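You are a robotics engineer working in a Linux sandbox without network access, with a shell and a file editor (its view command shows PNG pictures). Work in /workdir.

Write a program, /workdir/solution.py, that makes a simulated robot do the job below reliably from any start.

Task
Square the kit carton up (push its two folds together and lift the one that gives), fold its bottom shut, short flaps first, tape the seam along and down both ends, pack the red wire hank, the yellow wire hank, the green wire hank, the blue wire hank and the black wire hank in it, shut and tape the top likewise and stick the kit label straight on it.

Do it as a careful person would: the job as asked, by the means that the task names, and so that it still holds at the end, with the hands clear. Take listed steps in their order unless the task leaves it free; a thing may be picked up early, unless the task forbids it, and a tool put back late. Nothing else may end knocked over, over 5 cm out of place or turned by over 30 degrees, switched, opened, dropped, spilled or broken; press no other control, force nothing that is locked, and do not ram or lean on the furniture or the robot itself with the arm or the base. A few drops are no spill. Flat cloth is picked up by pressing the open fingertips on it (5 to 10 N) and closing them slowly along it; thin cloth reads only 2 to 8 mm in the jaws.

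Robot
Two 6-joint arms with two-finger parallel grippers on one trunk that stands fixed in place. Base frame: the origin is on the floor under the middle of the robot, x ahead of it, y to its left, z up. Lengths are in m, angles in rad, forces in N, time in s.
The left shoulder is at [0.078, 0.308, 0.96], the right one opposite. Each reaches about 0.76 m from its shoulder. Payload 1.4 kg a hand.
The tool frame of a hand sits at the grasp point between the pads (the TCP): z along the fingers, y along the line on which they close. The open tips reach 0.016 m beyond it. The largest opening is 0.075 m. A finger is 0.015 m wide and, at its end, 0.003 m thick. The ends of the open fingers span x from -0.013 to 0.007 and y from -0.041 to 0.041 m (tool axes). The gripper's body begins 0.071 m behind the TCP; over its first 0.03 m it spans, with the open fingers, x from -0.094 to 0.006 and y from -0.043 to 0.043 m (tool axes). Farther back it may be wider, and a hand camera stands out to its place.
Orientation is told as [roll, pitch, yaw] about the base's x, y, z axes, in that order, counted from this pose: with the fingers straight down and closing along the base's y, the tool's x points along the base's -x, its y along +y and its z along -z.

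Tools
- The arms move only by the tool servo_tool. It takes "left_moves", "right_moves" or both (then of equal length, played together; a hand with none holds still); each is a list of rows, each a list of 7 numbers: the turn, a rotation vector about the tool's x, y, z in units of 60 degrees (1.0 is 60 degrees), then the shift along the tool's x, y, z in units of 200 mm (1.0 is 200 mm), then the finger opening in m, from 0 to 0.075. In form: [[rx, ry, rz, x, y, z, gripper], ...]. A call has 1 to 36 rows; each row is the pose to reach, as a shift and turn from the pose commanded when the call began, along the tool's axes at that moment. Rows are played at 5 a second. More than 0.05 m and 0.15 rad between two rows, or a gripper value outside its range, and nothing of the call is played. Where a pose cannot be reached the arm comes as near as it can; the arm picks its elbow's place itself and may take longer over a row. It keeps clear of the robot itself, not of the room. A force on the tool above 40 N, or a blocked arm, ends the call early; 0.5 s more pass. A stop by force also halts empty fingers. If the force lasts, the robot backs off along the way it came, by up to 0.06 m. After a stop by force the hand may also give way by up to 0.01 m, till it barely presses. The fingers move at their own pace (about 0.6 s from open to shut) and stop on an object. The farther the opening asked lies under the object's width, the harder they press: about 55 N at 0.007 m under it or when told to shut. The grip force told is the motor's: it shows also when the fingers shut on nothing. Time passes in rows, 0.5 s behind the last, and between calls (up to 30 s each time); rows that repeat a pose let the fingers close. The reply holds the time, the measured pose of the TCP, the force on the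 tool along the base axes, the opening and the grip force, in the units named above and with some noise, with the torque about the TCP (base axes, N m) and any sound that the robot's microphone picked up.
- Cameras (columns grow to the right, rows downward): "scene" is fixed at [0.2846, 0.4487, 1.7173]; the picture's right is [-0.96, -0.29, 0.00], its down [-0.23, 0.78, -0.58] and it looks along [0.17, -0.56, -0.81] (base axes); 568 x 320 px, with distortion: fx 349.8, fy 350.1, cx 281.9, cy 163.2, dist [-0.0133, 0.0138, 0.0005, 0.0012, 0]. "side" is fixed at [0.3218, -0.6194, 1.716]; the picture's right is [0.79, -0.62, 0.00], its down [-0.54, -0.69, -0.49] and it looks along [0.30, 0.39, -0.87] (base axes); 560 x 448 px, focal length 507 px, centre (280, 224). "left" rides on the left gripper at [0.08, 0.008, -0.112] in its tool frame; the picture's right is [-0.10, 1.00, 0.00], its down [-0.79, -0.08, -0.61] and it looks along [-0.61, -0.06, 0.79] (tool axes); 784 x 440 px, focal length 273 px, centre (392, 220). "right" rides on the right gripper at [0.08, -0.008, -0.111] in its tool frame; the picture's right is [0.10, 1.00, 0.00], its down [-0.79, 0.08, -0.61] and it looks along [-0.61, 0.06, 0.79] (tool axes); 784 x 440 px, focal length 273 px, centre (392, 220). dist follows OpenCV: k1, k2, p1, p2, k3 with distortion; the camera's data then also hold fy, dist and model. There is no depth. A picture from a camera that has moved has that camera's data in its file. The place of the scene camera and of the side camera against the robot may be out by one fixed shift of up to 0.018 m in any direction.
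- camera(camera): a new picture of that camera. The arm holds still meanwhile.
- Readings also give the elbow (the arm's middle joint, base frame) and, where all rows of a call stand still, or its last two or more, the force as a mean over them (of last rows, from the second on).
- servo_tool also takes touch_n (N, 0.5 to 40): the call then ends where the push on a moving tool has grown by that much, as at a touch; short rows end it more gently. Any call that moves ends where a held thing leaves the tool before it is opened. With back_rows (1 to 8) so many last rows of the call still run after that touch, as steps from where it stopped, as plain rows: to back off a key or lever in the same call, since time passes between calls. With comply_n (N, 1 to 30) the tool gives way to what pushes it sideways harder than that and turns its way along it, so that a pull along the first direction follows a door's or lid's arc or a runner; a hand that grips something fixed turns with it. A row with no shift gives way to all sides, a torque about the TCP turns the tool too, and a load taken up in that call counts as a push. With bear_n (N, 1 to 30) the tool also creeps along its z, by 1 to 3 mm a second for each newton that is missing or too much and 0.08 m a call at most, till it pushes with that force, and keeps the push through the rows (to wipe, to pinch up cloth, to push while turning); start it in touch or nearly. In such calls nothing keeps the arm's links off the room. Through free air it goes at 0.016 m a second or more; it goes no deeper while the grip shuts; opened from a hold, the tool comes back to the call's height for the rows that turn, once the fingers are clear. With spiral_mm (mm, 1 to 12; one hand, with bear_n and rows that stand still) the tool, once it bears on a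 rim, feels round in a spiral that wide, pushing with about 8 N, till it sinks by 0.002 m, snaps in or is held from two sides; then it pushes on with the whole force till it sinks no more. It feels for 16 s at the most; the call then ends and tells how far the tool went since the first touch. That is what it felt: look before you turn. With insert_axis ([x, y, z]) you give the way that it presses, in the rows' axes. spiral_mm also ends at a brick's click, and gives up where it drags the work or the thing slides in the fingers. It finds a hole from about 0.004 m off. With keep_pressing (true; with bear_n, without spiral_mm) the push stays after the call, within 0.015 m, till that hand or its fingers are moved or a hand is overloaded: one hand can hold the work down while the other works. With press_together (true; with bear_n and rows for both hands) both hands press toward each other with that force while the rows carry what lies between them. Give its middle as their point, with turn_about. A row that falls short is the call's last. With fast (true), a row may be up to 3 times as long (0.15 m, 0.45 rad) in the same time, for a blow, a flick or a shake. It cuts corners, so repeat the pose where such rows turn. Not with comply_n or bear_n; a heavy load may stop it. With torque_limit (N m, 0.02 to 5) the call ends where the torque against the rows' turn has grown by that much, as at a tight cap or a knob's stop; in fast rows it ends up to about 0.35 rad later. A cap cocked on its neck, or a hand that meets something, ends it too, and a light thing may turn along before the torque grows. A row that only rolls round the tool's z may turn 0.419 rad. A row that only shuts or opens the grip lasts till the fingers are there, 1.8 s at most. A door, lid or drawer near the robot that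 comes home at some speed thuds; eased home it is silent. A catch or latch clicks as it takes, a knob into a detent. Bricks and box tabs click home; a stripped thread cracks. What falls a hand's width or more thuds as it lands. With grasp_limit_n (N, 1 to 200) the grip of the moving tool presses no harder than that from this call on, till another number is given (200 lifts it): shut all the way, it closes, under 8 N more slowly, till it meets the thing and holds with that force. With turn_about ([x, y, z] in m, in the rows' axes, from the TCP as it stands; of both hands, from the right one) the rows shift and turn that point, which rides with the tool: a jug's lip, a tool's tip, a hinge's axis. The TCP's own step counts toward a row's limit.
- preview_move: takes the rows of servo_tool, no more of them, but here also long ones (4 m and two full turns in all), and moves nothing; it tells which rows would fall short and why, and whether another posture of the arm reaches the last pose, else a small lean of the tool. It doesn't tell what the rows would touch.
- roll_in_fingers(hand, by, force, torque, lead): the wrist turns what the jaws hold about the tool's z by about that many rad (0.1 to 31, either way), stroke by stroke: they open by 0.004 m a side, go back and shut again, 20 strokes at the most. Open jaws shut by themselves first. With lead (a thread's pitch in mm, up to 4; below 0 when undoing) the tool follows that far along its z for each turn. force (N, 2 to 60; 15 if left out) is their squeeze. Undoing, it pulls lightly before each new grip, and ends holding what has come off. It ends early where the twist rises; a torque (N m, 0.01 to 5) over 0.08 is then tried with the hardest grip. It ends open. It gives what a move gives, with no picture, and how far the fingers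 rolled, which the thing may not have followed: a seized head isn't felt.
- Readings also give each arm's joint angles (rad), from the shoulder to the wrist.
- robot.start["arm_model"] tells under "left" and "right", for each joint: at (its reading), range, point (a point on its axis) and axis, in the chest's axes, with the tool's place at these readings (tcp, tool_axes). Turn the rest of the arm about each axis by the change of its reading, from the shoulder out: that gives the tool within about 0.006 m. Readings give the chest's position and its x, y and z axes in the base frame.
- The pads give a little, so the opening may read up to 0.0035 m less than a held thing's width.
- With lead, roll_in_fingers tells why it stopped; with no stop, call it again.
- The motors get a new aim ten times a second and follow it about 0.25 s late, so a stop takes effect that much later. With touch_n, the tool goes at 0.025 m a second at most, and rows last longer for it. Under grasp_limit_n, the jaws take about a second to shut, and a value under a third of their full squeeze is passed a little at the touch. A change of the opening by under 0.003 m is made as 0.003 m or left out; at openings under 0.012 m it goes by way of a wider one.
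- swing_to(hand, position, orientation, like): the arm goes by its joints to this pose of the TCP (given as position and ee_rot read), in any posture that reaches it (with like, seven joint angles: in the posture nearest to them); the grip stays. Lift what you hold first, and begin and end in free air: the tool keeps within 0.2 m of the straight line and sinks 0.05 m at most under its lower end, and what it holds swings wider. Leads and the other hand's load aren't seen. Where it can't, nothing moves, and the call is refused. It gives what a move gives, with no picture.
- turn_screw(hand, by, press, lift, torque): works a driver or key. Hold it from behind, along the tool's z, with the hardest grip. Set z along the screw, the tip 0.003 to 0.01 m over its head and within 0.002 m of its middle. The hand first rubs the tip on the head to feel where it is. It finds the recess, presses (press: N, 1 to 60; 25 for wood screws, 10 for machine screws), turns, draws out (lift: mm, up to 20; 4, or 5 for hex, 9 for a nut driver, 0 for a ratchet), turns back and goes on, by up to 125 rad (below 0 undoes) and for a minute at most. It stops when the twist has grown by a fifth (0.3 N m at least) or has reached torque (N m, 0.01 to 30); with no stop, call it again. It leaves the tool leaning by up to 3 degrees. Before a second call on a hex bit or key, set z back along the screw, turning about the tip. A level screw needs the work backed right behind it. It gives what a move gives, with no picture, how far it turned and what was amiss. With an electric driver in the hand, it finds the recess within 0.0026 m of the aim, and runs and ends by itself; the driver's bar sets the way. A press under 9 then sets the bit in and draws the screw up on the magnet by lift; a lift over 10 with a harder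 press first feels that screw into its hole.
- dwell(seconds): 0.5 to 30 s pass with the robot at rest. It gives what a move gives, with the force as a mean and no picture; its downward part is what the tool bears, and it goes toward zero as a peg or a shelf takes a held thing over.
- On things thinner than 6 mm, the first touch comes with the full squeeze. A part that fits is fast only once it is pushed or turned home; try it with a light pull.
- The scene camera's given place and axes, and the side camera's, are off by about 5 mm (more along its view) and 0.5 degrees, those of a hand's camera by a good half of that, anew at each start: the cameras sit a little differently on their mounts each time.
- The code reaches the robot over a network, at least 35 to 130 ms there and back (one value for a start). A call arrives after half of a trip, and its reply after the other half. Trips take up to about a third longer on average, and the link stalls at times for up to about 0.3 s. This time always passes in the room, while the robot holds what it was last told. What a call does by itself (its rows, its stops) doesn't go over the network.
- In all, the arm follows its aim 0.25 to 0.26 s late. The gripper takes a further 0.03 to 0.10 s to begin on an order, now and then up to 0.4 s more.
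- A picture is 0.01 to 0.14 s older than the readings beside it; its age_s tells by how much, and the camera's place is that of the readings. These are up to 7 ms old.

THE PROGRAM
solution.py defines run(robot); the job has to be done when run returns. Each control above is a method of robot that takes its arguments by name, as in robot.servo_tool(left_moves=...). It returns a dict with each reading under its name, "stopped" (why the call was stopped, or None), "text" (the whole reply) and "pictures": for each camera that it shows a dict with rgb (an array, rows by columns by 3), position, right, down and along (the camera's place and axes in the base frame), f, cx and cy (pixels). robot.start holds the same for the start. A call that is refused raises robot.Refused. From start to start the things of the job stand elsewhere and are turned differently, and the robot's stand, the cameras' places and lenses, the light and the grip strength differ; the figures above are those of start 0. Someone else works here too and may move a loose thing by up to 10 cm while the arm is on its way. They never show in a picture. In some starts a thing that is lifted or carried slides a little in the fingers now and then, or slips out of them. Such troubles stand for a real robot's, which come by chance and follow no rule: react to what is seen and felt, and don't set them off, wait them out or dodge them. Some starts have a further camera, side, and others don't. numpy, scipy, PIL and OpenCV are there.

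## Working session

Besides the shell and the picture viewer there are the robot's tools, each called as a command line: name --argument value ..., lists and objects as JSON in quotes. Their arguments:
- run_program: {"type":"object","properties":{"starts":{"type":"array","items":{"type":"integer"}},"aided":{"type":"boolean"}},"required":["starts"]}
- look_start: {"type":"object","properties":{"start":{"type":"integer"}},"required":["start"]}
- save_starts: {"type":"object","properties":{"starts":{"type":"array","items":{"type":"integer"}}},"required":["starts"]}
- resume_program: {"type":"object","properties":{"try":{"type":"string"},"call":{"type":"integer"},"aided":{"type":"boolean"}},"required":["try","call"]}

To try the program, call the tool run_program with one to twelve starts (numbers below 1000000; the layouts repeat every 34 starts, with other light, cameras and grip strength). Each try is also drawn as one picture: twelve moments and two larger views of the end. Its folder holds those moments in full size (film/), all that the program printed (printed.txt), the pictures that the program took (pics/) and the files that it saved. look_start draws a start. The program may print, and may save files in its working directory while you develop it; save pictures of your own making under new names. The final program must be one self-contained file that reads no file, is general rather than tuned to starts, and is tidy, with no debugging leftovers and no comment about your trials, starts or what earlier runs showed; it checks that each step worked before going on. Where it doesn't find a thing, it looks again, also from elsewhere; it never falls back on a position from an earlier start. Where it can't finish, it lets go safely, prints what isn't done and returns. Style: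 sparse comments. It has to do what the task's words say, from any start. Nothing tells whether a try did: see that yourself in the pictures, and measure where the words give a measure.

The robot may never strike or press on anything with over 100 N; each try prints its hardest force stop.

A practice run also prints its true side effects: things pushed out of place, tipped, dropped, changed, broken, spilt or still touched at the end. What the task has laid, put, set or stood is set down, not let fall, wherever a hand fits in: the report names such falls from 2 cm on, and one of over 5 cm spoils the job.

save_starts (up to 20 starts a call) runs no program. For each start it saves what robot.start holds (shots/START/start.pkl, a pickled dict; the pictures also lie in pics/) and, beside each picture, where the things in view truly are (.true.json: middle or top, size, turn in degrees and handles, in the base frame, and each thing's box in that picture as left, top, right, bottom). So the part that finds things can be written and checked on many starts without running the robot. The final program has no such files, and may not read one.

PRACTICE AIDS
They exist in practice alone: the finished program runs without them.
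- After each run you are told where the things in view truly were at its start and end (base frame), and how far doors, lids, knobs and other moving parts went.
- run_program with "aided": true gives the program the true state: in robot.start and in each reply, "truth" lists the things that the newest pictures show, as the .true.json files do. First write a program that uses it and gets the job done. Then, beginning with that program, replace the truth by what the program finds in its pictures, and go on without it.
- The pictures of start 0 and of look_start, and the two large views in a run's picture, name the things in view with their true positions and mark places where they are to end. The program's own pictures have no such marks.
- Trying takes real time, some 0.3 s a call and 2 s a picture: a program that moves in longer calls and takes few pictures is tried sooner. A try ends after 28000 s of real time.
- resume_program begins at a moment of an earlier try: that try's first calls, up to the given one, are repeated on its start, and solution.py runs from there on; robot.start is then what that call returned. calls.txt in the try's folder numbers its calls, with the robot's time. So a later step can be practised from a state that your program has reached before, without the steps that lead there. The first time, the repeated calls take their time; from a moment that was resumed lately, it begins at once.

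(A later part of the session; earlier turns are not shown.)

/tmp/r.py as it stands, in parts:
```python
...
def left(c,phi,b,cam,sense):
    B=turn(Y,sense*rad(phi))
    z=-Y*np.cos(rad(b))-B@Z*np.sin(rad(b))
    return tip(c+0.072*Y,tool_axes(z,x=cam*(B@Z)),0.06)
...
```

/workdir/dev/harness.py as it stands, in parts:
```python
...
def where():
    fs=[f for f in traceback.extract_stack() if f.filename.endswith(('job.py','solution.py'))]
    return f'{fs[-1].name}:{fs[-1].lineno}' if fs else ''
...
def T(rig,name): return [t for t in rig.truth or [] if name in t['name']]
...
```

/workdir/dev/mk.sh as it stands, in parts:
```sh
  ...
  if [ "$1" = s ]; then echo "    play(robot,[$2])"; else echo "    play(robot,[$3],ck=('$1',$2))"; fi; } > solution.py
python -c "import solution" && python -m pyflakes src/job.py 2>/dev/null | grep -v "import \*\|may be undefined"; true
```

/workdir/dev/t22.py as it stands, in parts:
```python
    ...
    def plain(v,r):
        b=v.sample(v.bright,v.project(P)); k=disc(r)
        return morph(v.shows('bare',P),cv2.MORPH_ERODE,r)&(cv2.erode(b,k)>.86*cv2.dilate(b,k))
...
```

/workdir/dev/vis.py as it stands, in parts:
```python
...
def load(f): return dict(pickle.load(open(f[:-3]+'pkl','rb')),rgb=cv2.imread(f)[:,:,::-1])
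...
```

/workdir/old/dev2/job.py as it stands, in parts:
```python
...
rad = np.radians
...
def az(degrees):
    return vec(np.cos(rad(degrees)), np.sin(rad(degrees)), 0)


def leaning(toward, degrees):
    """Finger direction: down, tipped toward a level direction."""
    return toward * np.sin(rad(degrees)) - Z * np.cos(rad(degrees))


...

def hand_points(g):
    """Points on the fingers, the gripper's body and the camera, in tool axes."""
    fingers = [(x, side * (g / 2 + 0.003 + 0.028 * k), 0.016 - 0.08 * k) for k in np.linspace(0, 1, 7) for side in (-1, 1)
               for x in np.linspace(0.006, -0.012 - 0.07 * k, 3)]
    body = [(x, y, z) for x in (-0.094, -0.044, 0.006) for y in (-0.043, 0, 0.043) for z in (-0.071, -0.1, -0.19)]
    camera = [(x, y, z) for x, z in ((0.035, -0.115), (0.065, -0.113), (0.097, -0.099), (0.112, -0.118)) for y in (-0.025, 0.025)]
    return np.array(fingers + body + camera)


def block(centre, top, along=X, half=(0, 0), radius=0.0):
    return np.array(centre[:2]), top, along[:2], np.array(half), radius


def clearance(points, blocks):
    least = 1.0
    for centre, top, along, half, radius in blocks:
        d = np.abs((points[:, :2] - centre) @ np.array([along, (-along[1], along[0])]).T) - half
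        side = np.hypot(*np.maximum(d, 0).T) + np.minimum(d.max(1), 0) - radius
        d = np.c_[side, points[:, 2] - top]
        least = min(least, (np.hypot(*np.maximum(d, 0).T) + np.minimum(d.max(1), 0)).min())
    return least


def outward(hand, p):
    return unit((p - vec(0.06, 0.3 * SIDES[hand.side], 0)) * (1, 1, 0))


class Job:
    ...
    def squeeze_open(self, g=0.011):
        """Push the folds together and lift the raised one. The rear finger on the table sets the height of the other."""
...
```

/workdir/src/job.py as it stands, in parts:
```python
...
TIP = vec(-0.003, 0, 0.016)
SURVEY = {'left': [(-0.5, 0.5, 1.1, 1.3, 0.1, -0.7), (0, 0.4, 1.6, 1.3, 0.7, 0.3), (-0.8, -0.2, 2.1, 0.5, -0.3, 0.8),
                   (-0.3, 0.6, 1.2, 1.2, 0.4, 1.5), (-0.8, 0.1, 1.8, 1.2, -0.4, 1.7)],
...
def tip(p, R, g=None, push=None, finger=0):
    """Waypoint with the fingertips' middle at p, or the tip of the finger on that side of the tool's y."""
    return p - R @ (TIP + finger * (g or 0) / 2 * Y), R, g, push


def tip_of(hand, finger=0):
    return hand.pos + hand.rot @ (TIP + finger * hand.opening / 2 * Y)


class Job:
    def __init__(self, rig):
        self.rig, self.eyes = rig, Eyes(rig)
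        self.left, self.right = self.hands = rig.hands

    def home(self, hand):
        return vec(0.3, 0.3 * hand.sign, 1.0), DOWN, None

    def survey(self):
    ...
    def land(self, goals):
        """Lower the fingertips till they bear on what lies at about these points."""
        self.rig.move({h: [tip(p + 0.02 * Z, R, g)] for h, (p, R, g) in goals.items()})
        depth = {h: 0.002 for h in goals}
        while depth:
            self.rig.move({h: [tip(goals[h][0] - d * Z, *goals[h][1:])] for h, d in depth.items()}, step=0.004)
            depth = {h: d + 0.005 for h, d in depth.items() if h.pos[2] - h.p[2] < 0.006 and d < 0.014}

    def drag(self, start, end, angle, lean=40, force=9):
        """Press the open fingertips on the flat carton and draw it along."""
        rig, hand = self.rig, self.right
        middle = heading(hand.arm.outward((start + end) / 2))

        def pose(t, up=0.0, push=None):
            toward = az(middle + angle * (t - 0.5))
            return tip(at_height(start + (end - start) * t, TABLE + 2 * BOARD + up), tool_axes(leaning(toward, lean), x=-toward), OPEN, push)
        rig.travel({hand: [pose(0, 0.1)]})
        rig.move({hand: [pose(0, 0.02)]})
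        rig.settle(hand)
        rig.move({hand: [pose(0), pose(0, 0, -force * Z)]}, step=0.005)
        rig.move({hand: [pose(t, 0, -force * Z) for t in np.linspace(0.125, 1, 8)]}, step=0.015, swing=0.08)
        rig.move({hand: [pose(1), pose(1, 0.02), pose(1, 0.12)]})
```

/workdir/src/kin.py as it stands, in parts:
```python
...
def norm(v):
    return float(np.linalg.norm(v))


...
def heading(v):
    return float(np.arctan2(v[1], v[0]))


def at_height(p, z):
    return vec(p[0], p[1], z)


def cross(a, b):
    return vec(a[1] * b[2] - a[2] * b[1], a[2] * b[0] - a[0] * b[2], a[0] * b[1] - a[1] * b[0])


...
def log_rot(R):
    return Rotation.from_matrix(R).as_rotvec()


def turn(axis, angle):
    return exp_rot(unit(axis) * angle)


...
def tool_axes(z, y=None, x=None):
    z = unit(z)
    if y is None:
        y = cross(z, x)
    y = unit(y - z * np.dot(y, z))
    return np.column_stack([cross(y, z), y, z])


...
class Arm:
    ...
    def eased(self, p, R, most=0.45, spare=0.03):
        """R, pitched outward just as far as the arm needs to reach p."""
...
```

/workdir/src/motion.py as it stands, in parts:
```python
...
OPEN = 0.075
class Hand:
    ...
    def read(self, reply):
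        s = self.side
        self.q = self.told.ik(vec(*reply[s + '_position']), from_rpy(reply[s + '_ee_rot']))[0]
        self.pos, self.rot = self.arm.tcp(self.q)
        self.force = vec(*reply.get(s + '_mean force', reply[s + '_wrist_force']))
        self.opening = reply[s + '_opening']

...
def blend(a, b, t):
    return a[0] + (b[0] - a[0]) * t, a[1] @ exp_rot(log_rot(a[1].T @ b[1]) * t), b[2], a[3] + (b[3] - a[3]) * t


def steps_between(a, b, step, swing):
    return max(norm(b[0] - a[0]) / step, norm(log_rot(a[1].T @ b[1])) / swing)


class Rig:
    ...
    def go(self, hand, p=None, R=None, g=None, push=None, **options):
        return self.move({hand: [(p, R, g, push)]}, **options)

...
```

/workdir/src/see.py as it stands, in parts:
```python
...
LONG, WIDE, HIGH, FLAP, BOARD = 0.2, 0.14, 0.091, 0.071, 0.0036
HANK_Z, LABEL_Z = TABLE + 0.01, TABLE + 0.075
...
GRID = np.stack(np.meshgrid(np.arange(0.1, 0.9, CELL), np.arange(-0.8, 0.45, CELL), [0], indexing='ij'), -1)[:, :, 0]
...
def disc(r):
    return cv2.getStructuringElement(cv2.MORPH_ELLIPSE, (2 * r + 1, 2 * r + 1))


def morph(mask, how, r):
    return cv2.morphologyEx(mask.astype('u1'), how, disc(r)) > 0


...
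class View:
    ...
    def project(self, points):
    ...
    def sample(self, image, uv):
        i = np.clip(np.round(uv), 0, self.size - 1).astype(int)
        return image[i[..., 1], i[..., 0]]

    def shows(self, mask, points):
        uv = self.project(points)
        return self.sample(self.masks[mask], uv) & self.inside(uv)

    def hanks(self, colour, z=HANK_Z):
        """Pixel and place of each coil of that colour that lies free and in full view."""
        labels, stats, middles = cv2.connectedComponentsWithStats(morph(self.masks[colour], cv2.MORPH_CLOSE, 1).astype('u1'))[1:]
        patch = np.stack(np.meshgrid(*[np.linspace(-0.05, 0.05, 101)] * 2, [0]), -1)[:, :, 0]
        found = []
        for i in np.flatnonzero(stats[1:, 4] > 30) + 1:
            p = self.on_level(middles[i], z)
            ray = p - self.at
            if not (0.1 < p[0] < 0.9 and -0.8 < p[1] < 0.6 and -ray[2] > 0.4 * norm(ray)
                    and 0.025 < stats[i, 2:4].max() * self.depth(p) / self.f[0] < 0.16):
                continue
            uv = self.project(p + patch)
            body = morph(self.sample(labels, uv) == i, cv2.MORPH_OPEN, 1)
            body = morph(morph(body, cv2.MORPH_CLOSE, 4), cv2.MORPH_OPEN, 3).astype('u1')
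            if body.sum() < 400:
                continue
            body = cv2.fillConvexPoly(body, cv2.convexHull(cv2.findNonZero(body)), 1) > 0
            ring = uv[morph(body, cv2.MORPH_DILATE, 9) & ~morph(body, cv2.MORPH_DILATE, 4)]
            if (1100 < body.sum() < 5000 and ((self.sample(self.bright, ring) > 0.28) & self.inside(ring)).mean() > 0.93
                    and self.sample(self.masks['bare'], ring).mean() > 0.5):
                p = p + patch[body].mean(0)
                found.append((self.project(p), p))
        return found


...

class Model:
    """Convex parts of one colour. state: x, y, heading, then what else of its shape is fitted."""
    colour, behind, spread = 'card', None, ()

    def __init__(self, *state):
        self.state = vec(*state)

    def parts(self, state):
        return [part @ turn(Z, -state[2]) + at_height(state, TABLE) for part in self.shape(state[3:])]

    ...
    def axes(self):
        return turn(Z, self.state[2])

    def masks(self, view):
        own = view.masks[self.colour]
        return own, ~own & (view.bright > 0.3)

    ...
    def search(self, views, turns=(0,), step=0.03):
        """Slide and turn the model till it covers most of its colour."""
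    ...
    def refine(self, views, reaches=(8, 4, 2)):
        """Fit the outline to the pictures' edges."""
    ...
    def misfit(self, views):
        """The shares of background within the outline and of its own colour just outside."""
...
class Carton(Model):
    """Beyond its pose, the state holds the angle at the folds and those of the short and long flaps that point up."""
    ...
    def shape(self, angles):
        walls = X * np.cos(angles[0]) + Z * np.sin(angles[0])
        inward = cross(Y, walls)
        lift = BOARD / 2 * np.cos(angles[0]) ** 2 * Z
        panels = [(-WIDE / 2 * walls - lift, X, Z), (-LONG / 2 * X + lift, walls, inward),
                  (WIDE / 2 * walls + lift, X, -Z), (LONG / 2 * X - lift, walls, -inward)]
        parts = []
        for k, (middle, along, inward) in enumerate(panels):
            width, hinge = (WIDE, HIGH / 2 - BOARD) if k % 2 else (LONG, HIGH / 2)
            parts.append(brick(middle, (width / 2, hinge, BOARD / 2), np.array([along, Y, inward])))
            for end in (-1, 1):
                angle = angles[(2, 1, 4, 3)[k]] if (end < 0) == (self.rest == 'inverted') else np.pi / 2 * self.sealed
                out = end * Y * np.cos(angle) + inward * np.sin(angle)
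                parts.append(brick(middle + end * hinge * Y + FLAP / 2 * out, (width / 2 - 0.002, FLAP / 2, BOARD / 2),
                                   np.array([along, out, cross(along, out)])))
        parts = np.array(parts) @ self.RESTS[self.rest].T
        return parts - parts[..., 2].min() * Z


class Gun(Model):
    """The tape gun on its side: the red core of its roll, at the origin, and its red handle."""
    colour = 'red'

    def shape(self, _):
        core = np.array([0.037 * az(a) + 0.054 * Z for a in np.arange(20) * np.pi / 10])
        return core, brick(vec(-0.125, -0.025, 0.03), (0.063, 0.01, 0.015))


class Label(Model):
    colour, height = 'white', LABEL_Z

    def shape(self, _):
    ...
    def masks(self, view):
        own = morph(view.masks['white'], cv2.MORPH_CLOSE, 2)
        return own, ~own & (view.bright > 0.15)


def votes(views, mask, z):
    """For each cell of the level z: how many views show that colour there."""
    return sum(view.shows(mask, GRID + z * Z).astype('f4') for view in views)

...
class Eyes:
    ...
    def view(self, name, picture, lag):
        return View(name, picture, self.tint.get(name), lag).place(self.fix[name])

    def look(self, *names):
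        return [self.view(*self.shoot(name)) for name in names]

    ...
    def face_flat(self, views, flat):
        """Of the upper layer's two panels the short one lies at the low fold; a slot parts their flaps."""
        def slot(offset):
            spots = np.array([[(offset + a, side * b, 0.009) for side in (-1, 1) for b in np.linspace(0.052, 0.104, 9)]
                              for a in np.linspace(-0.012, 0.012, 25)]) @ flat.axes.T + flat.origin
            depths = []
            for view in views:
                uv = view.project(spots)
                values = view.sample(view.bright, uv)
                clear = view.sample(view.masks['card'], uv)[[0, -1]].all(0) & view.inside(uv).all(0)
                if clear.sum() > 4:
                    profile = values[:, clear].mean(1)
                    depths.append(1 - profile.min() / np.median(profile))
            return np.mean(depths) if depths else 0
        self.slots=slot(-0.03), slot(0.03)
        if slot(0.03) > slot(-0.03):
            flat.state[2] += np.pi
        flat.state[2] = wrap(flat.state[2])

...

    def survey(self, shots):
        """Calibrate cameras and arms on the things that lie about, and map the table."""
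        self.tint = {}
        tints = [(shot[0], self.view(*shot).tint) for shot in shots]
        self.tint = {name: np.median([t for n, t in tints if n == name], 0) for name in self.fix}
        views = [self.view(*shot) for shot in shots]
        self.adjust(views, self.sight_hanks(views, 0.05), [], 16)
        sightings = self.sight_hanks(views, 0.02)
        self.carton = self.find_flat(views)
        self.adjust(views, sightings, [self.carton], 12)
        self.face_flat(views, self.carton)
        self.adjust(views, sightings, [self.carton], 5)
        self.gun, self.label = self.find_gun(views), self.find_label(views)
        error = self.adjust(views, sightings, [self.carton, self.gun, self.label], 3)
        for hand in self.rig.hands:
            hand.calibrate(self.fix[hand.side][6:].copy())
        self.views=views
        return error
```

View /workdir/out/a.png

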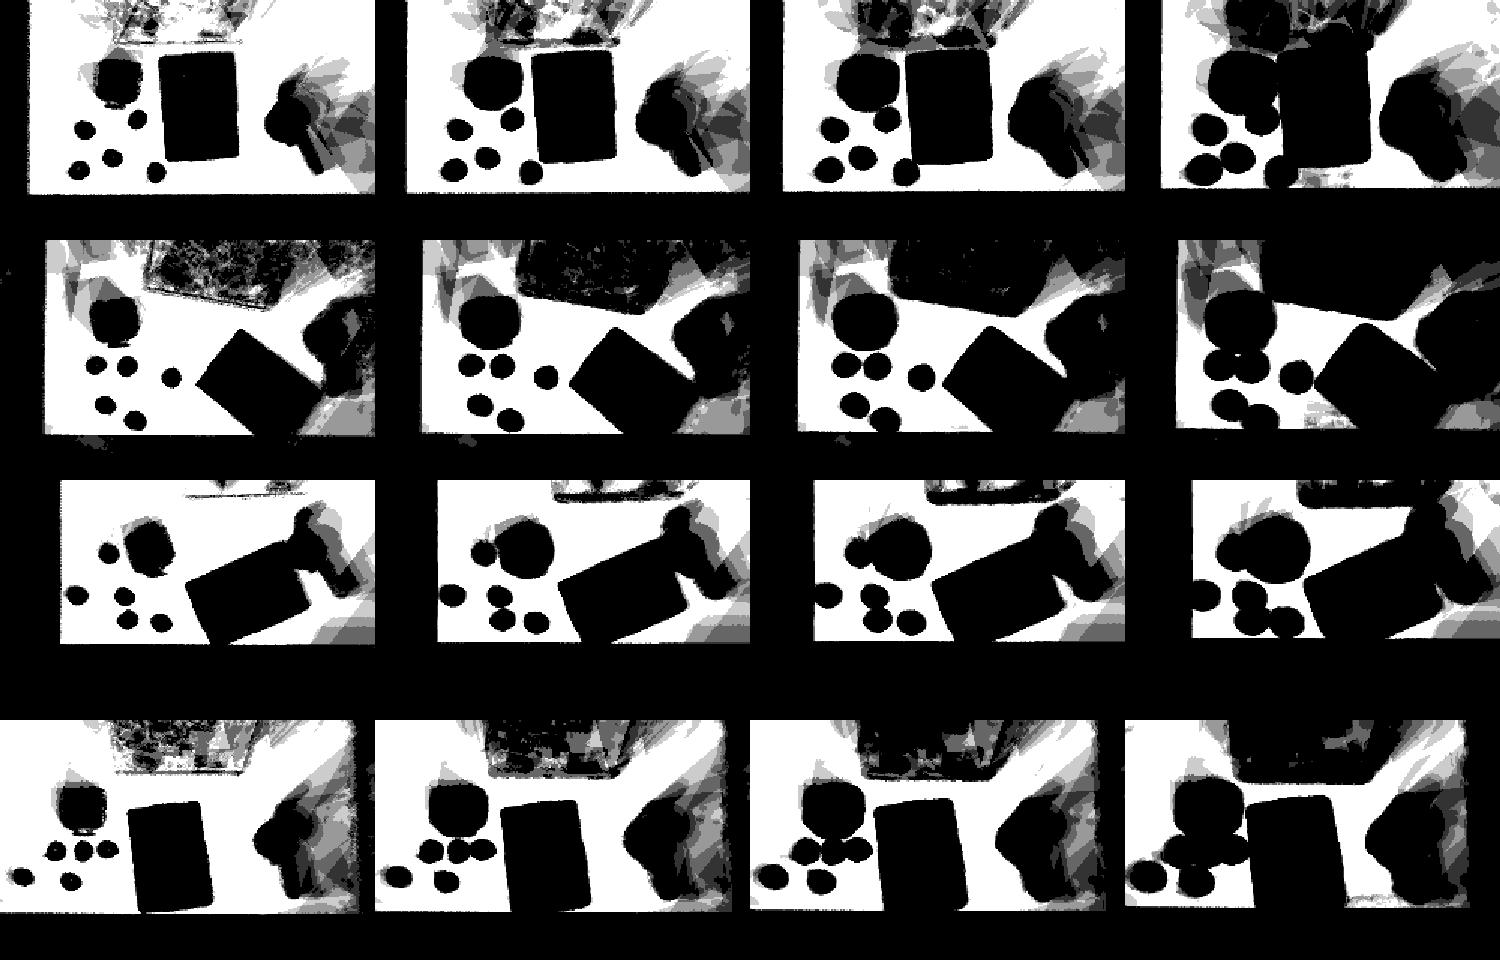

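```bash
cd /workdir; python - <<'E'
s=open('src/see.py').read()
s=s.replace("        self.slots=slot(-0.03), slot(0.03)\n","")
s=s.replace('''    def hanks(self, colour, z=HANK_Z):''','''    def plain(self):
        """The cells of the table that look bare and even."""
        cells = GRID + TABLE * Z
        shade = self.sample(self.bright, self.project(cells))
        return morph(self.shows('bare', cells), cv2.MORPH_ERODE, 3) & (cv2.erode(shade, disc(3)) > 0.86 * cv2.dilate(shade, disc(3)))

    def hanks(self, colour, z=HANK_Z):''')
s=s.replace('''class Model:
''','''def block(centre, top, along=X, half=(0, 0), radius=0.0):
    """What stands on the table, roughly: a box with rounded corners."""
    return vec(*centre[:2]), top, along[:2], vec(*half), radius


def clearance(points, blocks):
    """Each point's distance from the nearest block (below 0: within)."""
    def distance(d):
        return np.linalg.norm(np.maximum(d, 0), axis=-1) + np.minimum(d.max(-1), 0)
    least = np.ones(points.shape[:-1])
    for centre, top, along, half, radius in blocks:
        side = distance(np.abs((points[..., :2] - centre) @ np.array([along, (-along[1], along[0])]).T) - half) - radius
        least = np.minimum(least, distance(np.stack([side, points[..., 2] - top], -1)))
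    return least


class Model:
''')
s=s.replace('''    def masks(self, view):
        own = view.masks[self.colour]
''','''    def along(self, toward=X):
        """Its long axis, the way round that points toward that direction."""
        return self.axes[:, 0] * (1 if self.axes[:, 0] @ toward >= 0 else -1)

    def masks(self, view):
        own = view.masks[self.colour]
''')
s=s.replace('''        return parts - parts[..., 2].min() * Z
''','''        return parts - parts[..., 2].min() * Z

    def blocks(self):
        corners = self.shape(self.state[3:]).reshape(-1, 3)
        return [block(self.origin, TABLE + corners[:, 2].max(), self.along(), np.abs(corners[:, :2]).max(0))]
''')
s=s.replace('''(0.063, 0.01, 0.015))
''','''(0.063, 0.01, 0.015))

    def blocks(self):
        return [block(self.origin + self.axes @ middle, TABLE + 0.058, self.along(), half, radius) for middle, half, radius in
                ((0 * X, (0, 0), 0.056), (vec(-0.035, -0.025, 0), (0.155, 0.012), 0), (vec(0.09, -0.045, 0), (0.02, 0.02), 0.012))]
''')
s=s.replace('''        return own, ~own & (view.bright > 0.15)
''','''        return own, ~own & (view.bright > 0.15)

    def blocks(self):
        return [block(self.origin + 0.038 * self.axes[:, 0], LABEL_Z, self.along(), (0.06, 0.06)),
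                block(self.origin, LABEL_Z, self.along(), (0.045, 0.028))]
''')
s=s.replace('''    def survey(self, shots):''','''    def blocks(self, *but):
        hanks = [block(p, TABLE + 0.026, radius=0.026) for colour, p in self.hanks.items() if colour not in but]
        return hanks + [b for m in (self.carton, self.gun, self.label) if m not in but for b in m.blocks()]

    def map_table(self, views):
        """Its front and left edges, and how far it is free behind the carton."""
        free = sum(view.plain().astype(int) for view in views) >= 4
        xs, ys = GRID[:, 0, 0], GRID[0, :, 1]
        self.front = np.percentile(xs[free[:, (ys > -0.4) & (ys < 0.2)].argmax(0)], 25) - 0.018
        self.side = np.percentile(ys[::-1][free[(xs > self.front + 0.03) & (xs < 0.6), ::-1].argmax(1)], 75) + 0.018
        room = clearance(GRID + TABLE * Z, self.blocks())
        taken = morph(~free & (room > 0.05), cv2.MORPH_OPEN, 2) & (GRID[..., 0] > self.front + 0.25)
        taken[-1] = True
        self.back = np.percentile(xs[taken[:, (ys > -0.3) & (ys < -0.05)].argmax(0)], 10) + 0.015

    def see_carton(self, guess, cameras, turns=(0,)):
        """Fit the carton as it is expected; True if the pictures bear that out."""
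        views = self.look(*cameras)
        self.carton = guess.search(views, turns).refine(views)
        self.misfit = guess.misfit(views)
        print('carton', guess.rest, guess.state[:2].round(3), np.degrees(guess.state[2:]).round(), guess.support, np.round(self.misfit, 2))
        return guess.support > 25 and max(self.misfit) < 0.2

    def see_hank(self, colour, cameras):
        for name in cameras:
            found = [p for uv, p in self.look(name)[0].hanks(colour) if p[0] > self.front and p[1] < self.side]
            if found:
                self.hanks[colour] = min(found, key=lambda p: norm(p - self.hanks.get(colour, p)))
                return True
        return False

    def survey(self, shots):''')
s=s.replace("        self.views=views\n","        self.map_table(views)\n")
open('src/see.py','w').write(s)

s=open('src/job.py').read()
s=s[:s.index('    def drag(')]
s=s.replace('''SURVEY =''','''SAFE = 0.96
ROLLER, GRIP = vec(0.105, -0.062, 0.028), vec(-0.095, -0.026, 0.026)
GUN_HAND = tool_axes(leaning(X, 40), y=Y)
SURVEY =''')
s=s.replace('''class Job:''','''def hand_points(g):
    """Points on the fingers, the gripper's body and the camera, in tool axes."""
    fingers = [(x, side * (g / 2 + 0.003 + 0.028 * k), 0.016 - 0.08 * k) for k in np.linspace(0, 1, 7) for side in (-1, 1)
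               for x in np.linspace(0.006, -0.012 - 0.07 * k, 3)]
    body = [(x, y, z) for x in (-0.094, -0.044, 0.006) for y in (-0.043, 0, 0.043) for z in (-0.071, -0.1, -0.19)]
    camera = [(x, y, z) for x, z in ((0.035, -0.115), (0.065, -0.113), (0.097, -0.099), (0.112, -0.118)) for y in (-0.025, 0.025)]
    return np.array(fingers + body + camera)


def facing(toward, lean):
    """The hand leaning that way, its fingers closing across it."""
    return tool_axes(leaning(toward, lean), x=-toward)


def flat_at(middle, angle):
    return Carton('lying', middle, angle, walls=2, give=(0.5, 0.1, 0.1))


class Job:''')
s+='''    def squeeze_open(self, g):
        """Push the folds together and lift the raised one. The rear finger on the table sets the height of the other."""
        rig, L, R = self.rig, self.left, self.right
        for _ in range(3):
            c, u, v = self.eyes.carton.origin, *self.eyes.carton.axes.T[:2]
            stop = tool_axes(leaning(u, 23) + 0.2 * v, y=-u) @ turn(Z, -0.1)
            ram = tool_axes(leaning(-u, 25) + 0.2 * v, y=-u) @ turn(Z, 0.1)
            a, b = c - 0.186 * u, c + (0.186 + g / 2) * u + 0.003 * Z
            rig.travel({L: [tip(a + 0.1 * Z, stop, 0)], R: [tip(b + 0.1 * Z, ram, g)]})
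            self.eyes.see_carton(flat_at(c, heading(u)), ['left', 'right', 'scene'])
            if norm(self.eyes.carton.origin - c) + 0.17 * norm(self.eyes.carton.axes[:, 0] - u) < 0.007:
                break
        self.land({L: (a, stop, 0), R: (b, ram, g)})
        low, l0, r0 = L.pos[2], L.pos, R.pos

        def span():
            return (tip_of(R, 1) - tip_of(L)) @ u
        for _ in range(8):
            before = span()
            l0 = l0 + u * ((L.pos - l0) @ u + np.clip(before - 0.335, 0.006, 0.02))
            rig.move({L: [(l0, stop, 0, 4 * u - 3 * Z)], R: [(r0, ram, g, -4 * Z)]}, step=0.008)
            if before - span() < 0.003 and span() < 0.348:
                break
        l0, r0, corner = at_height(L.pos, low), at_height(R.pos, r0[2]), tip_of(R, 1)

        def anchor(force):
            return l0, stop, 0, force * u - 6 * Z

        def lift(angle, force):
            return r0 + WIDE * (np.cos(rad(angle)) * u + np.sin(rad(angle)) * Z - u), ram, g, -force * u
        rig.move({L: [anchor(8)], R: [(r0, ram, g, -8 * u - 4 * Z)]})
        flat = span()
        for force, angle in ((15, 0), (20, 2), (21, 6), (20, 10), (14, 18), (8, 27)):
            rig.move({L: [anchor(force)], R: [lift(angle, force)]})
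            print('span', flat, span())
            if span() < flat - 0.016 and angle < 3:
                break
        if angle > 20 and span() < flat - 0.011:
            rig.move({L: [anchor(2)] * 7, R: [lift(40, 4)] + [lift(a, 1) for a in (55, 70, 85, 70, 55, 42)]})
            self.break_creases(u, corner - WIDE * u, l0 + stop @ TIP, stop)
            return True
        rig.move({L: [anchor(5), anchor(0)], R: [lift(min(angle, 5), 5), lift(0, 0)]}, step=0.015)
        rig.move({L: [(l0 - 0.008 * u + 0.01 * Z, stop, 0), (l0 - 0.015 * u + 0.1 * Z, stop, 0)],
                  R: [(r0 + 0.012 * u + 0.004 * Z, ram, g), (r0 + 0.025 * u + 0.1 * Z, ram, g)]}, step=0.015)
        return False

    def break_creases(self, u, hinge, fold, stop):
        """Lay the tube over the other way, so that it springs back to square."""
        rig, L, R = self.rig, self.left, self.right
        v = cross(Z, u)

        def cap(angle, back=0.044, up=0.0, lean=30, push=None):
            corner = at_height(hinge, TABLE + 2 * BOARD) + WIDE * (np.cos(rad(angle)) * u + np.sin(rad(angle)) * Z)
            return tip(corner - back * u + up * Z, tool_axes(leaning(-u, lean) + 0.2 * v, y=-u), 0.05, push, 1)
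        stop = turn(v, -rad(14)) @ stop
        rig.move({L: [tip(fold, stop, 0, -5 * Z)], R: [(R.p + 0.03 * u, None, None), cap(40, -0.01, 0.04), cap(40, 0.006, 0.035)]})
        rig.settle(R)
        rig.move({R: [cap(28, 0.02)]}, step=0.02)
        rig.move({R: [cap(32, 0.055), cap(42, 0.058), cap(55, 0.056), cap(70, 0.052), cap(85, 0.046, push=-2 * u),
                      cap(97, push=-2 * u - 5 * Z), cap(99, push=-13 * Z)]}, step=0.02)
        rig.move({L: [tip(fold - back * u + up * Z, stop) for back, up in ((0.02, 0.015), (0.1, 0.16), (0.2, 0.2))]})
        rig.move({R: [cap(a, lean=lean, push=-f * Z) for a, lean, f in ((110, 25, 9), (120, 15, 6), (130, 3, 3), (138, 3, 3))]}, step=0.02)
        rig.call('dwell', seconds=8)
        rig.move({R: [cap(a, lean=3, push=-3 * Z) for a in (130, 115, 100, 93)] + [cap(90, up=0.05, lean=3)]}, step=0.02)
        self.eyes.carton = Carton('lying', hinge - LONG / 2 * u, heading(u), give=(15, 3, 3))

    def stand_up(self):
        """Take the lying tube by its upper near flap and set it down on its other end."""
        rig, R = self.rig, self.right
        rig.move({R: [(R.p + 0.05 * Z, None, None)]})
        self.eyes.see_carton(self.eyes.carton, ['left', 'right', 'scene'])
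        tube = self.eyes.carton
        u, v = tube.axes.T[:2]
        level = tool_axes(v * np.cos(rad(25)) - u * np.sin(rad(25)), x=u)

        def pitch(angle):
            return turn(u, -rad(angle)) @ level
        grip = tube.origin + (0.02 + WIDE / 2 * np.cos(tube.state[3])) * u - 0.1 * v + 0.147 * Z
        back = -0.05 * pitch(30)[:, 2]
        rig.move({R: [(grip + back + 0.08 * Z, pitch(60), 0.05), (grip + back, pitch(30), 0.05)]})
        rig.settle(R)
        rig.go(R, grip)
        rig.go(R, g=0, hold=4)
        top = self.spot + vec(0.07, -0.02, 0.22)
        hang = turn(Z, -heading(v)) @ pitch(90)
        rig.move({R: [(grip + 0.06 * Z, pitch(45), 0), (top + 0.05 * Z, hang, 0), (top + 0.01 * Z, hang, 0)]})
        rig.go(R, top, step=0.005)
        rig.go(R, g=0.04, hold=3)
        rig.go(R, top + 0.06 * Z)
        self.eyes.carton = Carton('inverted', self.spot, -np.pi / 2)

    def hinge_height(self):
        return TABLE + HIGH + (FLAP - 0.003 if self.eyes.carton.rest == 'inverted' else 0)

    def finger_on_flap(self, hand, c, across, half, angle, force=0.0, out=0.0, up=0.0):
        inward = -hand.sign * across
        along = Z * np.cos(rad(angle)) + inward * np.sin(rad(angle))
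        normal = inward * np.cos(rad(angle)) - Z * np.sin(rad(angle))
        ahead = cross(across, Z)
        R = tool_axes(leaning(inward, np.interp(angle, (93, 120, 150), (32, 15, 5))) + 0.28 * ahead, x=-ahead)
        return tip(c - (half + out) * inward + 0.052 * along - 0.005 * normal + up * Z, R, 0, force * normal)

    def fold_pair(self, long, most):
        """Fold two opposite flaps in, one with each hand."""
        rig, box = self.rig, self.eyes.carton

        def on(hand, *args, **more):
            c = at_height(box.origin, self.hinge_height() + BOARD * long)
            return self.finger_on_flap(hand, c, cross(Z, box.along()) if long else box.along(Y), (WIDE if long else LONG) / 2, *args, **more)
        rig.travel({h: [(at_height(h.p, max(h.p[2], self.hinge_height() + 0.12)), None, None), on(h, 0, out=0.04, up=0.08)] for h in self.hands})
        self.eyes.see_carton(box, ['left', 'right', 'scene'])
        rig.move({h: [on(h, 0, out=0.03, up=0.07), on(h, 0, out=0.02)] for h in self.hands})
        rig.settle(*self.hands)
        rig.move({h: [on(h, 0), on(h, 15, 3)] + [on(h, a, 4) for a in np.linspace(30, most, 8)] for h in self.hands}, step=0.012)
        return on

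    def fold_short(self):
        on = self.fold_pair(False, 150)
        self.rig.call('dwell', seconds=2)
        self.rig.move({h: [on(h, 125), on(h, 100), on(h, 70, up=0.04)] for h in self.hands}, step=0.012)
        self.eyes.carton.state[[4, 6]] = rad(87)

    def turn_box(self):
        """Take the box by its far long flap and turn it so that its seam points ahead."""
        rig, L, R, box = self.rig, self.left, self.right, self.eyes.carton
        rig.move({L: [(L.p + 0.04 * Z, None, None), (vec(0.36, 0.15, 1.02), None, None)], R: [(R.p + 0.06 * Z, None, None)]})
        self.eyes.see_carton(box, ['right', 'scene'])
        along = box.along(Y)
        grip = at_height(box.origin, self.hinge_height() + 0.056) + (WIDE / 2 + 0.002) * cross(along, Z)
        hold = facing(along, 20)
        end = at_height(self.spot, grip[2]) - (WIDE / 2 + 0.002) * Y
        rig.move({R: [(grip + 0.06 * Z, hold, 0.05), (grip, None, None)]})
        rig.go(R, g=0, hold=4)
        rig.move({R: [(grip + 0.008 * Z, None, None), (end + 0.008 * Z, facing(X, 20), None), (end, None, None)]})
        rig.go(R, g=0.04, hold=3)
        rig.go(R, end + 0.05 * Z)
        box.state[:3] = *self.spot[:2], 0

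    def lid(self):
        """Middle of the shut flaps' top, the seam's direction and the one to its left."""
        box = self.eyes.carton
        return at_height(box.origin, self.hinge_height() + 0.005), box.along(), cross(Z, box.along())

    def bar(self, along, across, up=0.0, force=0.0, lean=55):
        """The shut left fingers, laid from the left onto the top of the box."""
        c, s, w = self.lid()
        return tip(c + along * s + across * w + (up + 0.003) * Z, tool_axes(leaning(-w, lean) + 0.3 * s, x=-s), 0, -force * Z)

    def fold_long(self):
        rig, L, R = self.rig, self.left, self.right
        self.fold_pair(True, 92)
        w = self.lid()[2]
        rig.move({L: [self.bar(-0.005, 0.025, 0.008, 2, 40), self.bar(-0.05, 0.02, 0.008, 2), self.bar(-0.055, -0.015, 0.007, 2),
                      self.bar(-0.055, -0.015, 0, 10)]}, step=0.015)
        rig.move({R: [(R.p + 0.04 * Z - 0.03 * w, None, None), (R.p + 0.1 * Z - 0.12 * w, None, OPEN)]})
        self.eyes.carton.state[4:] = np.pi / 2

    def take_gun(self):
        rig, R, gun = self.rig, self.right, self.eyes.gun
        p, rot = self.rest = gun.origin + gun.axes @ GRIP, gun.axes @ GUN_HAND
        rig.travel({R: [(p + 0.14 * Z, rot, OPEN)]})
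        rig.go(R, p + 0.06 * Z)
        rig.settle(R)
        rig.go(R, p, step=0.015)
        rig.go(R, g=0, hold=3)
        R.weight = 4.5, GUN_HAND.T @ (vec(-0.005, -0.01, 0.026) - GRIP)
        rig.go(R, p + 0.2 * Z)

    def put_gun_back(self):
        rig, R = self.rig, self.right
        p, rot = self.rest
        rig.travel({R: [(p + 0.24 * Z, rot, None), (p + 0.12 * Z, rot, None)]})
        rig.go(R, p + 0.02 * Z)
        rig.settle(R)
        rig.go(R, p - 0.002 * Z, step=0.005)
        R.weight = None
        rig.go(R, p, hold=2)
        rig.go(R, g=0.06, hold=3)
        rig.go(R, p + 0.12 * Z)

    def tape(self):
        """Stick the end on the far wall, roll up it, along the seam and down the near wall, and tip the blade in."""
        rig, L, R = self.rig, self.left, self.right
        c, s, w = self.lid()

        def at(along, up, tilt, down=0, ahead=0):
            e1, e2 = leaning(s, tilt), leaning(s, tilt + 90)
            G, force = np.column_stack([e1, e2, cross(e1, e2)]), ahead * s - down * Z
            lever = G @ (ROLLER - GRIP)
            return c + along * s + (0.012 + up) * Z - lever, G @ GUN_HAND, None, np.r_[force, cross(lever, force)]
        rig.travel({R: [at(0.128, 0.02, 25)]})
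        rig.move({R: [at(0.128, -0.06, 12)]}, step=0.02)
        rig.settle(R)
        rig.move({R: [at(0.112, -0.06, 12), at(0.112, -0.06, 12, 0, -6)]}, step=0.006, hold=3)
        rig.move({R: [at(0.112, -0.025, 12, 0, -6), at(0.112, -0.018, 12), at(0.115, 0.012, 20), at(0.09, 0.012, 25)]}, step=0.008)
        rig.move({R: [at(0.085, 0, 25, 7), at(0.03, 0, 30, 8)]}, step=0.008)
        rig.move({L: [self.bar(-0.055, -0.015, 0.007, 2), self.bar(-0.07, 0.052, 0.007, 2), self.bar(-0.07, 0.052, 0, 14)]}, step=0.015)
        rig.move({R: [at(-0.085, 0, 48, 8), at(-0.1, 0, 50, 3), at(-0.122, -0.004, 50), at(-0.122, -0.028, 50)]}, step=0.008)
        rig.move({R: [at(-0.112, -0.028, 50, 0, 1), at(-0.112, -0.03, 50, -1, 5), at(-0.112, -0.085, 50, 0, 5)]}, step=0.008)
        rig.move({R: [at(-0.112, -0.085, 38, 0, 4)]}, swing=0.04, hold=2)
        rig.move({R: [at(-0.135, -0.08, 38), at(-0.135, 0.03, 30)]}, step=0.02)
        rig.move({L: [self.bar(-0.07, 0.052, 0.02), self.bar(-0.07, 0.18, 0.12, lean=35)]})

    def tip_over(self):
        """Hang the box between two fingertips, so that it swings onto its far end wall, and set it down."""
        rig = self.rig
        c, ahead, across = self.lid()

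        def through(*steps, **options):
            def pose(h, middle, gap=0.0, squeeze=0.0):
                inward = -h.sign * across
                R = tool_axes(leaning(inward, 44) + 0.35 * ahead, x=-ahead)
                return tip(middle - (WIDE / 2 + 0.004 + gap) * inward, R, 0, squeeze * inward)
            rig.move({h: [pose(h, *step) for step in steps] for h in self.hands}, **options)
        start = at_height(c, TABLE + 0.094) - 0.055 * ahead
        end = at_height(self.spot, TABLE + 0.17) - 0.02 * ahead
        through((start + 0.11 * Z, 0.05), (start, 0.02))
        rig.settle(*self.hands)
        through((start,), (start, 0, 8), step=0.006, hold=2)
        through((start + 0.05 * Z + 0.015 * ahead, 0, 8), (start + 0.09 * Z + 0.025 * ahead, 0, 8),
                (start + 0.128 * Z + 0.025 * ahead, 0, 8), (end + 0.052 * Z, 0, 8), step=0.012, hold=3)
        through((end, 0, 8), step=0.008)
        through((end, 0, 1), (end, 0.025), (end + 0.09 * Z, 0.06), step=0.015)
        self.eyes.carton = Carton('on end', end, heading(across), sealed=True, give=(2, 4, 4))

    def set_upright(self):
        """Take the box that lies on its end wall by the upper flap and stand it on its bottom."""
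        rig, L, R = self.rig, self.left, self.right
        self.eyes.see_carton(self.eyes.carton, ['left', 'right', 'scene'])
        box = self.eyes.carton
        u, v = -box.axes.T[:2]
        level = tool_axes(v * np.cos(rad(10)) - u * np.sin(rad(10)), x=u)

        def pitch(angle):
            return turn(u, -rad(angle)) @ level
        grip = at_height(box.origin, TABLE + 0.205) + 0.01 * u - 0.097 * v
        back = -0.05 * pitch(25)[:, 2]
        rig.travel({L: [self.home(L)], R: [(grip + back + 0.06 * u + 0.04 * Z, pitch(40), 0.05)]})
        rig.go(R, grip + back, pitch(25))
        rig.settle(R)
        rig.go(R, grip)
        rig.go(R, g=0, hold=4)
        out = L.arm.outward(self.spot)
        top = at_height(self.spot, TABLE + 0.147) + 0.102 * out
        hang = turn(Z, heading(out) - heading(v)) @ pitch(90)
        rig.move({R: [(grip + 0.05 * Z + 0.03 * v, pitch(45), 0), (grip + 0.04 * Z + 0.08 * v, pitch(80), 0), (top + 0.08 * Z, hang, 0)]})
        rig.go(R, top, step=0.01)
        rig.go(R, g=0.04, hold=3)
        rig.go(R, top + 0.06 * Z)
        self.eyes.carton = Carton('upright', self.spot, heading(out), sealed=True, give=(2, 6, 6))
'''
open('src/job.py','w').write(s)
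E
cat > dev/dry.py <<'E'
"""Ideal robot and eyes: reach and clearance of the steps."""
from geo import *
import types,io,contextlib
ST=pickle.load(open('/workdir/shots/20/start.pkl','rb'))
class DryRig(Rig):
    def __init__(s):
        super().__init__(types.SimpleNamespace(start=ST)); s.poses=[]; s.limit=None
        for h in s.hands: h.p=h.pos=vec(.3,.3*h.sign,1.02); h.R=h.rot=DOWN
    def call(s,*a,**k): return {}
    def settle(s,*a,**k): pass
    def travel(s,paths,**k): return s.move(paths,joint=True)
    def move(s,paths,joint=False,**k):
        w=where()
        for i in range(max(map(len,paths.values()))):
            cur={h:(h.p,h.R,h.g,0) for h in s.hands}
            nxt={h:(*(o if n is None else n for o,n in zip(cur[h],paths[h][i][:3])),0) if h in paths and i<len(paths[h]) else cur[h] for h in cur}
            far=max(steps_between(cur[h],nxt[h],.08,.5) for h in cur)>1
            for t in((.5,1) if far and not joint else (1,)):
                b={h:blend(cur[h],nxt[h],t)[:3] for h in cur}; b={h:(p,h.arm.eased(p,R),g) if h in paths else (p,R,g) for h,(p,R,g) in b.items()}
                s.poses.append((w,{h.side:b[h] for h in b},{h.side:(h.arm.ik(*b[h][:2])[1],np.degrees(norm(log_rot(b[h][1].T@blend(cur[h],nxt[h],t)[1])))) for h in paths}))
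            for h in paths:
                h.p,h.R=b[h][:2]; h.g=h.opening=nxt[h][2]; h.pos,h.rot=h.p,h.R
                if s.limit and h.side=='left' and 'squeeze' in w:
                    c,u=s.limit; h.pos=h.pos-u*max(0,(tip_of(h)-c)@u+.172)
        return True
def dry(carton,spot,steps):
    job=Job(DryRig()); job.spot=at_height(spot,TABLE); job.eyes.carton=carton; job.eyes.see_carton=lambda g,*a,**k:setattr(job.eyes,'carton',g) or True
    job.eyes.gun=Gun(.5,-.52,.1); job.rig.limit=carton.origin,carton.axes[:,0]
    with contextlib.redirect_stdout(io.StringIO()):
        for st in steps:
            name,*args=st if isinstance(st,tuple) else (st,); getattr(job,name)(*args)
    return job
def worst(job,side=None):
    m=[(v[0],v[1],w,h) for w,b,ms in job.rig.poses for h,v in ms.items() if side in(None,h)]
    return min(m)[0],max(x[1] for x in m),min(m)[2:],max(m,key=lambda x:x[1])[2:]
def chart(title,make,xs=np.arange(.33,.52,.03),ys=np.arange(-.08,-.33,-.04)):
    print(title,' y:',ys.round(2)); why={}
    for x in xs[::-1]:
        o=f'{x:.2f} '
        for y in ys:
            m,e,w,w2=worst(make(vec(x,y,TABLE))); o+=f' {m*100:4.0f}/{e:<3.0f}'
            if m<0: why[w]=why.get(w,0)+1
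        print(o)
    print(why)
E
cd dev; cat > t23.py <<'E'
from dry import *
for yaw in(-70,-90,-110):
    chart(f'open {yaw}',lambda p:dry(flat_at(p,rad(yaw)),p,[('squeeze_open',.011)]),ys=np.arange(-.12,-.33,-.04))
def lying(p,yaw): 
    job=dry(Carton('lying',p-.07*az(rad(yaw)),rad(yaw)),vec(max(p[0],.4),-.15),[]); R=job.right; R.p=R.pos=p+vec(0,0,.24); job.stand_up(); return job
for yaw in(-70,-90,-110):
    chart(f'stand {yaw}',lambda p:lying(p,yaw),ys=np.arange(-.12,-.33,-.04))
E
time python t23.py
```

```text
open -70  y: [-0.12 -0.16 -0.2  -0.24 -0.28 -0.32]
0.51     3/14     3/16     3/19     3/23    -4/25   -19/25 
0.48     4/6      3/9      4/13     3/16     3/21     1/25 
0.45     7/0      4/2      3/6      3/10     3/15     3/19 
0.42    23/0     13/0      4/1      3/6      5/10     3/15 
0.39    33/0     23/0     13/0      4/1      3/6      4/10 
0.36    29/0     31/0     21/0     10/0      4/2      3/7  
0.33    19/0     27/0     27/0     17/0      6/0      4/5  
{('break_creases:121', 'right'): 2}
open -90  y: [-0.12 -0.16 -0.2  -0.24 -0.28 -0.32]
0.51    11/0     20/0     21/0      6/0      4/6      3/11 
0.48    30/0     34/0     35/0     22/0      3/0      4/6  
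0.45    38/0     41/0     42/0     30/0     16/0      6/2  
0.42    44/0     46/0     47/0     36/0     24/0      8/0  
0.39    48/0     49/0     50/0     40/0     28/0     15/0  
0.36    50/0     51/0     52/0     42/0     31/0     20/0  
0.33    52/0     52/0     52/0     43/0     33/0     22/0  
{}
open -110  y: [-0.12 -0.16 -0.2  -0.24 -0.28 -0.32]
0.51   -24/25   -20/25   -17/25   -17/25   -19/25   -23/25 
0.48    -1/25     3/25     3/25     3/25     3/25    -1/25 
0.45     4/19     3/18     3/17     3/17     3/18     3/19 
0.42     4/11     4/10     4/9      4/9      3/10     3/13 
0.39     7/6      3/2      5/1      5/1      3/2      3/7  
0.36     5/0     14/0     22/0     24/0     22/0      6/1  
0.33    17/0     26/0     34/0     41/0     40/0     19/0  
{('break_creases:126', 'left'): 8}
stand -70  y: [-0.12 -0.16 -0.2  -0.24 -0.28 -0.32]
0.51     3/23     3/21     3/19     3/18   -19/25   -45/25 
0.48     3/18     3/16     3/15     3/23   -35/25   -69/25 
0.45     3/15    -0/13     1/11    -8/25   -60/25   -87/25 
0.42    -3/11    -5/10    -8/9    -97/16   -81/25   -86/25 
0.39    -6/9    -12/7    -14/7    -49/6   -102/25   -80/25 
0.36    -8/7    -20/6    -28/5   -149/25   -58/25   -71/25 
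0.33   -10/5    -24/3   -200/25   -24/25   -42/25   -32/25 
{('stand_up:147', 'right'): 13, ('stand_up:145', 'right'): 18, ('stand_up:151', 'right'): 1}
stand -90  y: [-0.12 -0.16 -0.2  -0.24 -0.28 -0.32]
0.51     3/23     3/21     3/19     3/18     3/18     3/18 
0.48     3/18     3/16     3/15     2/15     0/14     3/14 
0.45     6/15     4/13     2/11    -4/11    -5/10    -3/10 
0.42     4/11     4/10    -2/9     -6/8    -11/8    -11/8  
0.39     4/9      3/7     -3/7    -12/6    -25/6    -14/6  
0.36     4/7      4/6     -6/5    -14/3   -218/25  -202/25 
0.33     4/5      4/3     -5/3    -12/3    -64/5    -26/25 
{('stand_up:145', 'right'): 6, ('stand_up:147', 'right'): 13}
stand -110  y: [-0.12 -0.16 -0.2  -0.24 -0.28 -0.32]
0.51     3/23     3/21     3/19     3/18     3/18     3/18 
0.48     3/18     3/16     3/15     3/15     3/14     3/14 
0.45     6/15     4/13     4/11     6/11     3/10     2/10 
0.42     4/11     4/10     4/9      4/8      4/8     -2/8  
0.39     4/9      3/7      4/7      4/6      4/6     -6/6  
0.36     4/7      4/6      4/5      3/3      1/3    -10/3  
0.33     4/5      4/3      3/3      4/3      2/3     -9/3  
{('stand_up:145', 'right'): 1, ('stand_up:147', 'right'): 3}
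real	0m11.597s
user	0m11.235s
sys	0m0.216s
```

```bash
cd /workdir/dev; cat > t24.py <<'E'
from dry import *
A=Arm('right')
for yaw in(-80,-90,-100):
  print('yaw',yaw)
  for x in(.48,.44,.40,.36,.33):
    o=f'{x:.2f}'
    for y in(-.14,-.18,-.22,-.26,-.30):
        u=az(rad(yaw)); v=cross(Z,u); c=vec(x,y,TABLE)-.07*u; res=[]
        for sk in(0,12,25,37):
          for pt in(30,40):
            for du in(.02,-.02):
              level=tool_axes(v*np.cos(rad(sk))-u*np.sin(rad(sk)),x=u); P=lambda a:turn(u,-rad(a))@level
              grip=c+du*u-.1*v+.147*Z; back=-.05*P(pt)[:,2]
              qs=[A.ik(*p) for p in((grip+back+.08*Z,P(60)),(grip+back,P(pt)),(grip,P(pt)),(grip+.06*Z,P(45)))]
              q,m=min(qs,key=lambda r:r[1]); j=np.argmin(np.minimum(q-Q_LOW,Q_HIGH-q))
              if pt==30 and du==.02: res.append(f'{m*100:3.0f}q{j}')
        o+=' |'+' '.join(res)
    print(o)
E
python t24.py
```

```text
yaw -80
0.48 | 39q2  22q2  11q2   8q2 | 26q2  12q2   5q2   6q2 | 14q2   5q2   2q2   9q2 |  5q2   1q2   4q2   2q5 | -0q2   1q2   9q5 -37q5
0.44 | 36q2  17q2   3q2  -3q2 | 22q2   6q2  -4q2  -5q2 |  9q2  -2q2  -5q2  -2q2 |  0q2  -5q2  -5q2 -14q5 | -6q2  -8q2  -6q5 -68q5
0.40 | 34q2  15q2  -2q2 -10q2 | 19q2   4q2  -7q2 -12q2 |  5q2  -7q2 -13q2 -14q2 | -6q2 -13q2 -14q2 -49q5 |-13q2 -19q1 -45q5 -100q5
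0.36 | 35q2  15q2  -2q2 -13q2 | 19q2   1q2 -12q2 -33q1 |  5q2  -9q2 -37q1 -17q2 | -7q2 -12q2 -27q1 -87q5 |-12q2 -38q1 -69q5 -77q5
0.33 | 39q2  17q2  -3q2 -16q2 | 24q2   4q2 -12q2 -52q1 | 10q2  -6q2 -15q1 -92q5 | -1q2  -8q2 -63q1 -48q5 | -6q2 -63q1 -58q5 -91q5
yaw -90
0.48 | 61q3  41q2  22q2  12q2 | 48q2  28q2  12q2   5q2 | 34q2  17q2   5q2   1q2 | 21q2   8q2   1q2   2q2 | 11q2   2q2   1q2   9q2
0.44 | 56q3  37q2  15q2   2q2 | 44q2  23q2   5q2  -6q2 | 30q2  11q2  -3q2  -8q2 | 17q2   2q2  -6q2  -6q2 |  5q2  -3q2  -7q2  -3q2
0.40 | 50q3  36q2  12q2  -4q2 | 41q2  21q2   1q2 -11q2 | 25q2   8q2  -6q2 -14q2 | 10q2  -4q2 -13q2 -17q2 | -2q2 -11q2 -15q2 -15q5
0.36 | 42q3  35q2  14q2  -6q2 | 42q2  20q2   0q2 -13q2 | 25q2   6q2 -11q2 -39q1 | 10q2  -6q2 -22q1 -39q1 | -3q2 -12q2 -48q1 -101q5
0.33 | 36q3  38q2  14q2  -4q2 | 35q3  23q2   1q2 -15q2 | 30q2   9q2  -9q2 -30q1 | 15q2  -2q2 -12q2 -64q1 |  2q2  -7q2 -61q1 -41q5
yaw -100
0.48 | 48q3  64q2  40q2  23q2 | 54q3  49q2  27q2  12q2 | 59q2  35q2  16q2   4q2 | 44q2  23q2   8q2  -0q2 | 30q2  14q2   2q2  -1q2
0.44 | 45q3  61q2  34q2  15q2 | 50q3  45q2  21q2   3q2 | 52q2  30q2   9q2  -5q2 | 37q2  17q2  -0q2  -9q2 | 24q2   7q2  -5q2  -9q2
0.40 | 40q3  55q4  32q2  10q2 | 44q3  42q2  18q2  -2q2 | 47q3  27q2   6q2 -10q2 | 32q2  13q2  -3q2 -14q2 | 17q2   1q2 -11q2 -17q2
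0.36 | 33q3  50q4  33q2   9q2 | 36q3  41q2  18q2  -2q2 | 38q3  25q2   4q2 -12q2 | 31q2  10q2  -8q2 -29q1 | 15q2  -3q2 -15q2 -56q1
0.33 | 28q3  48q4  34q2  13q2 | 30q3  44q2  19q2  -1q2 | 30q3  28q2   5q2 -13q2 | 29q3  13q2  -7q2 -17q2 | 19q2   0q2 -11q2 -62q1
```

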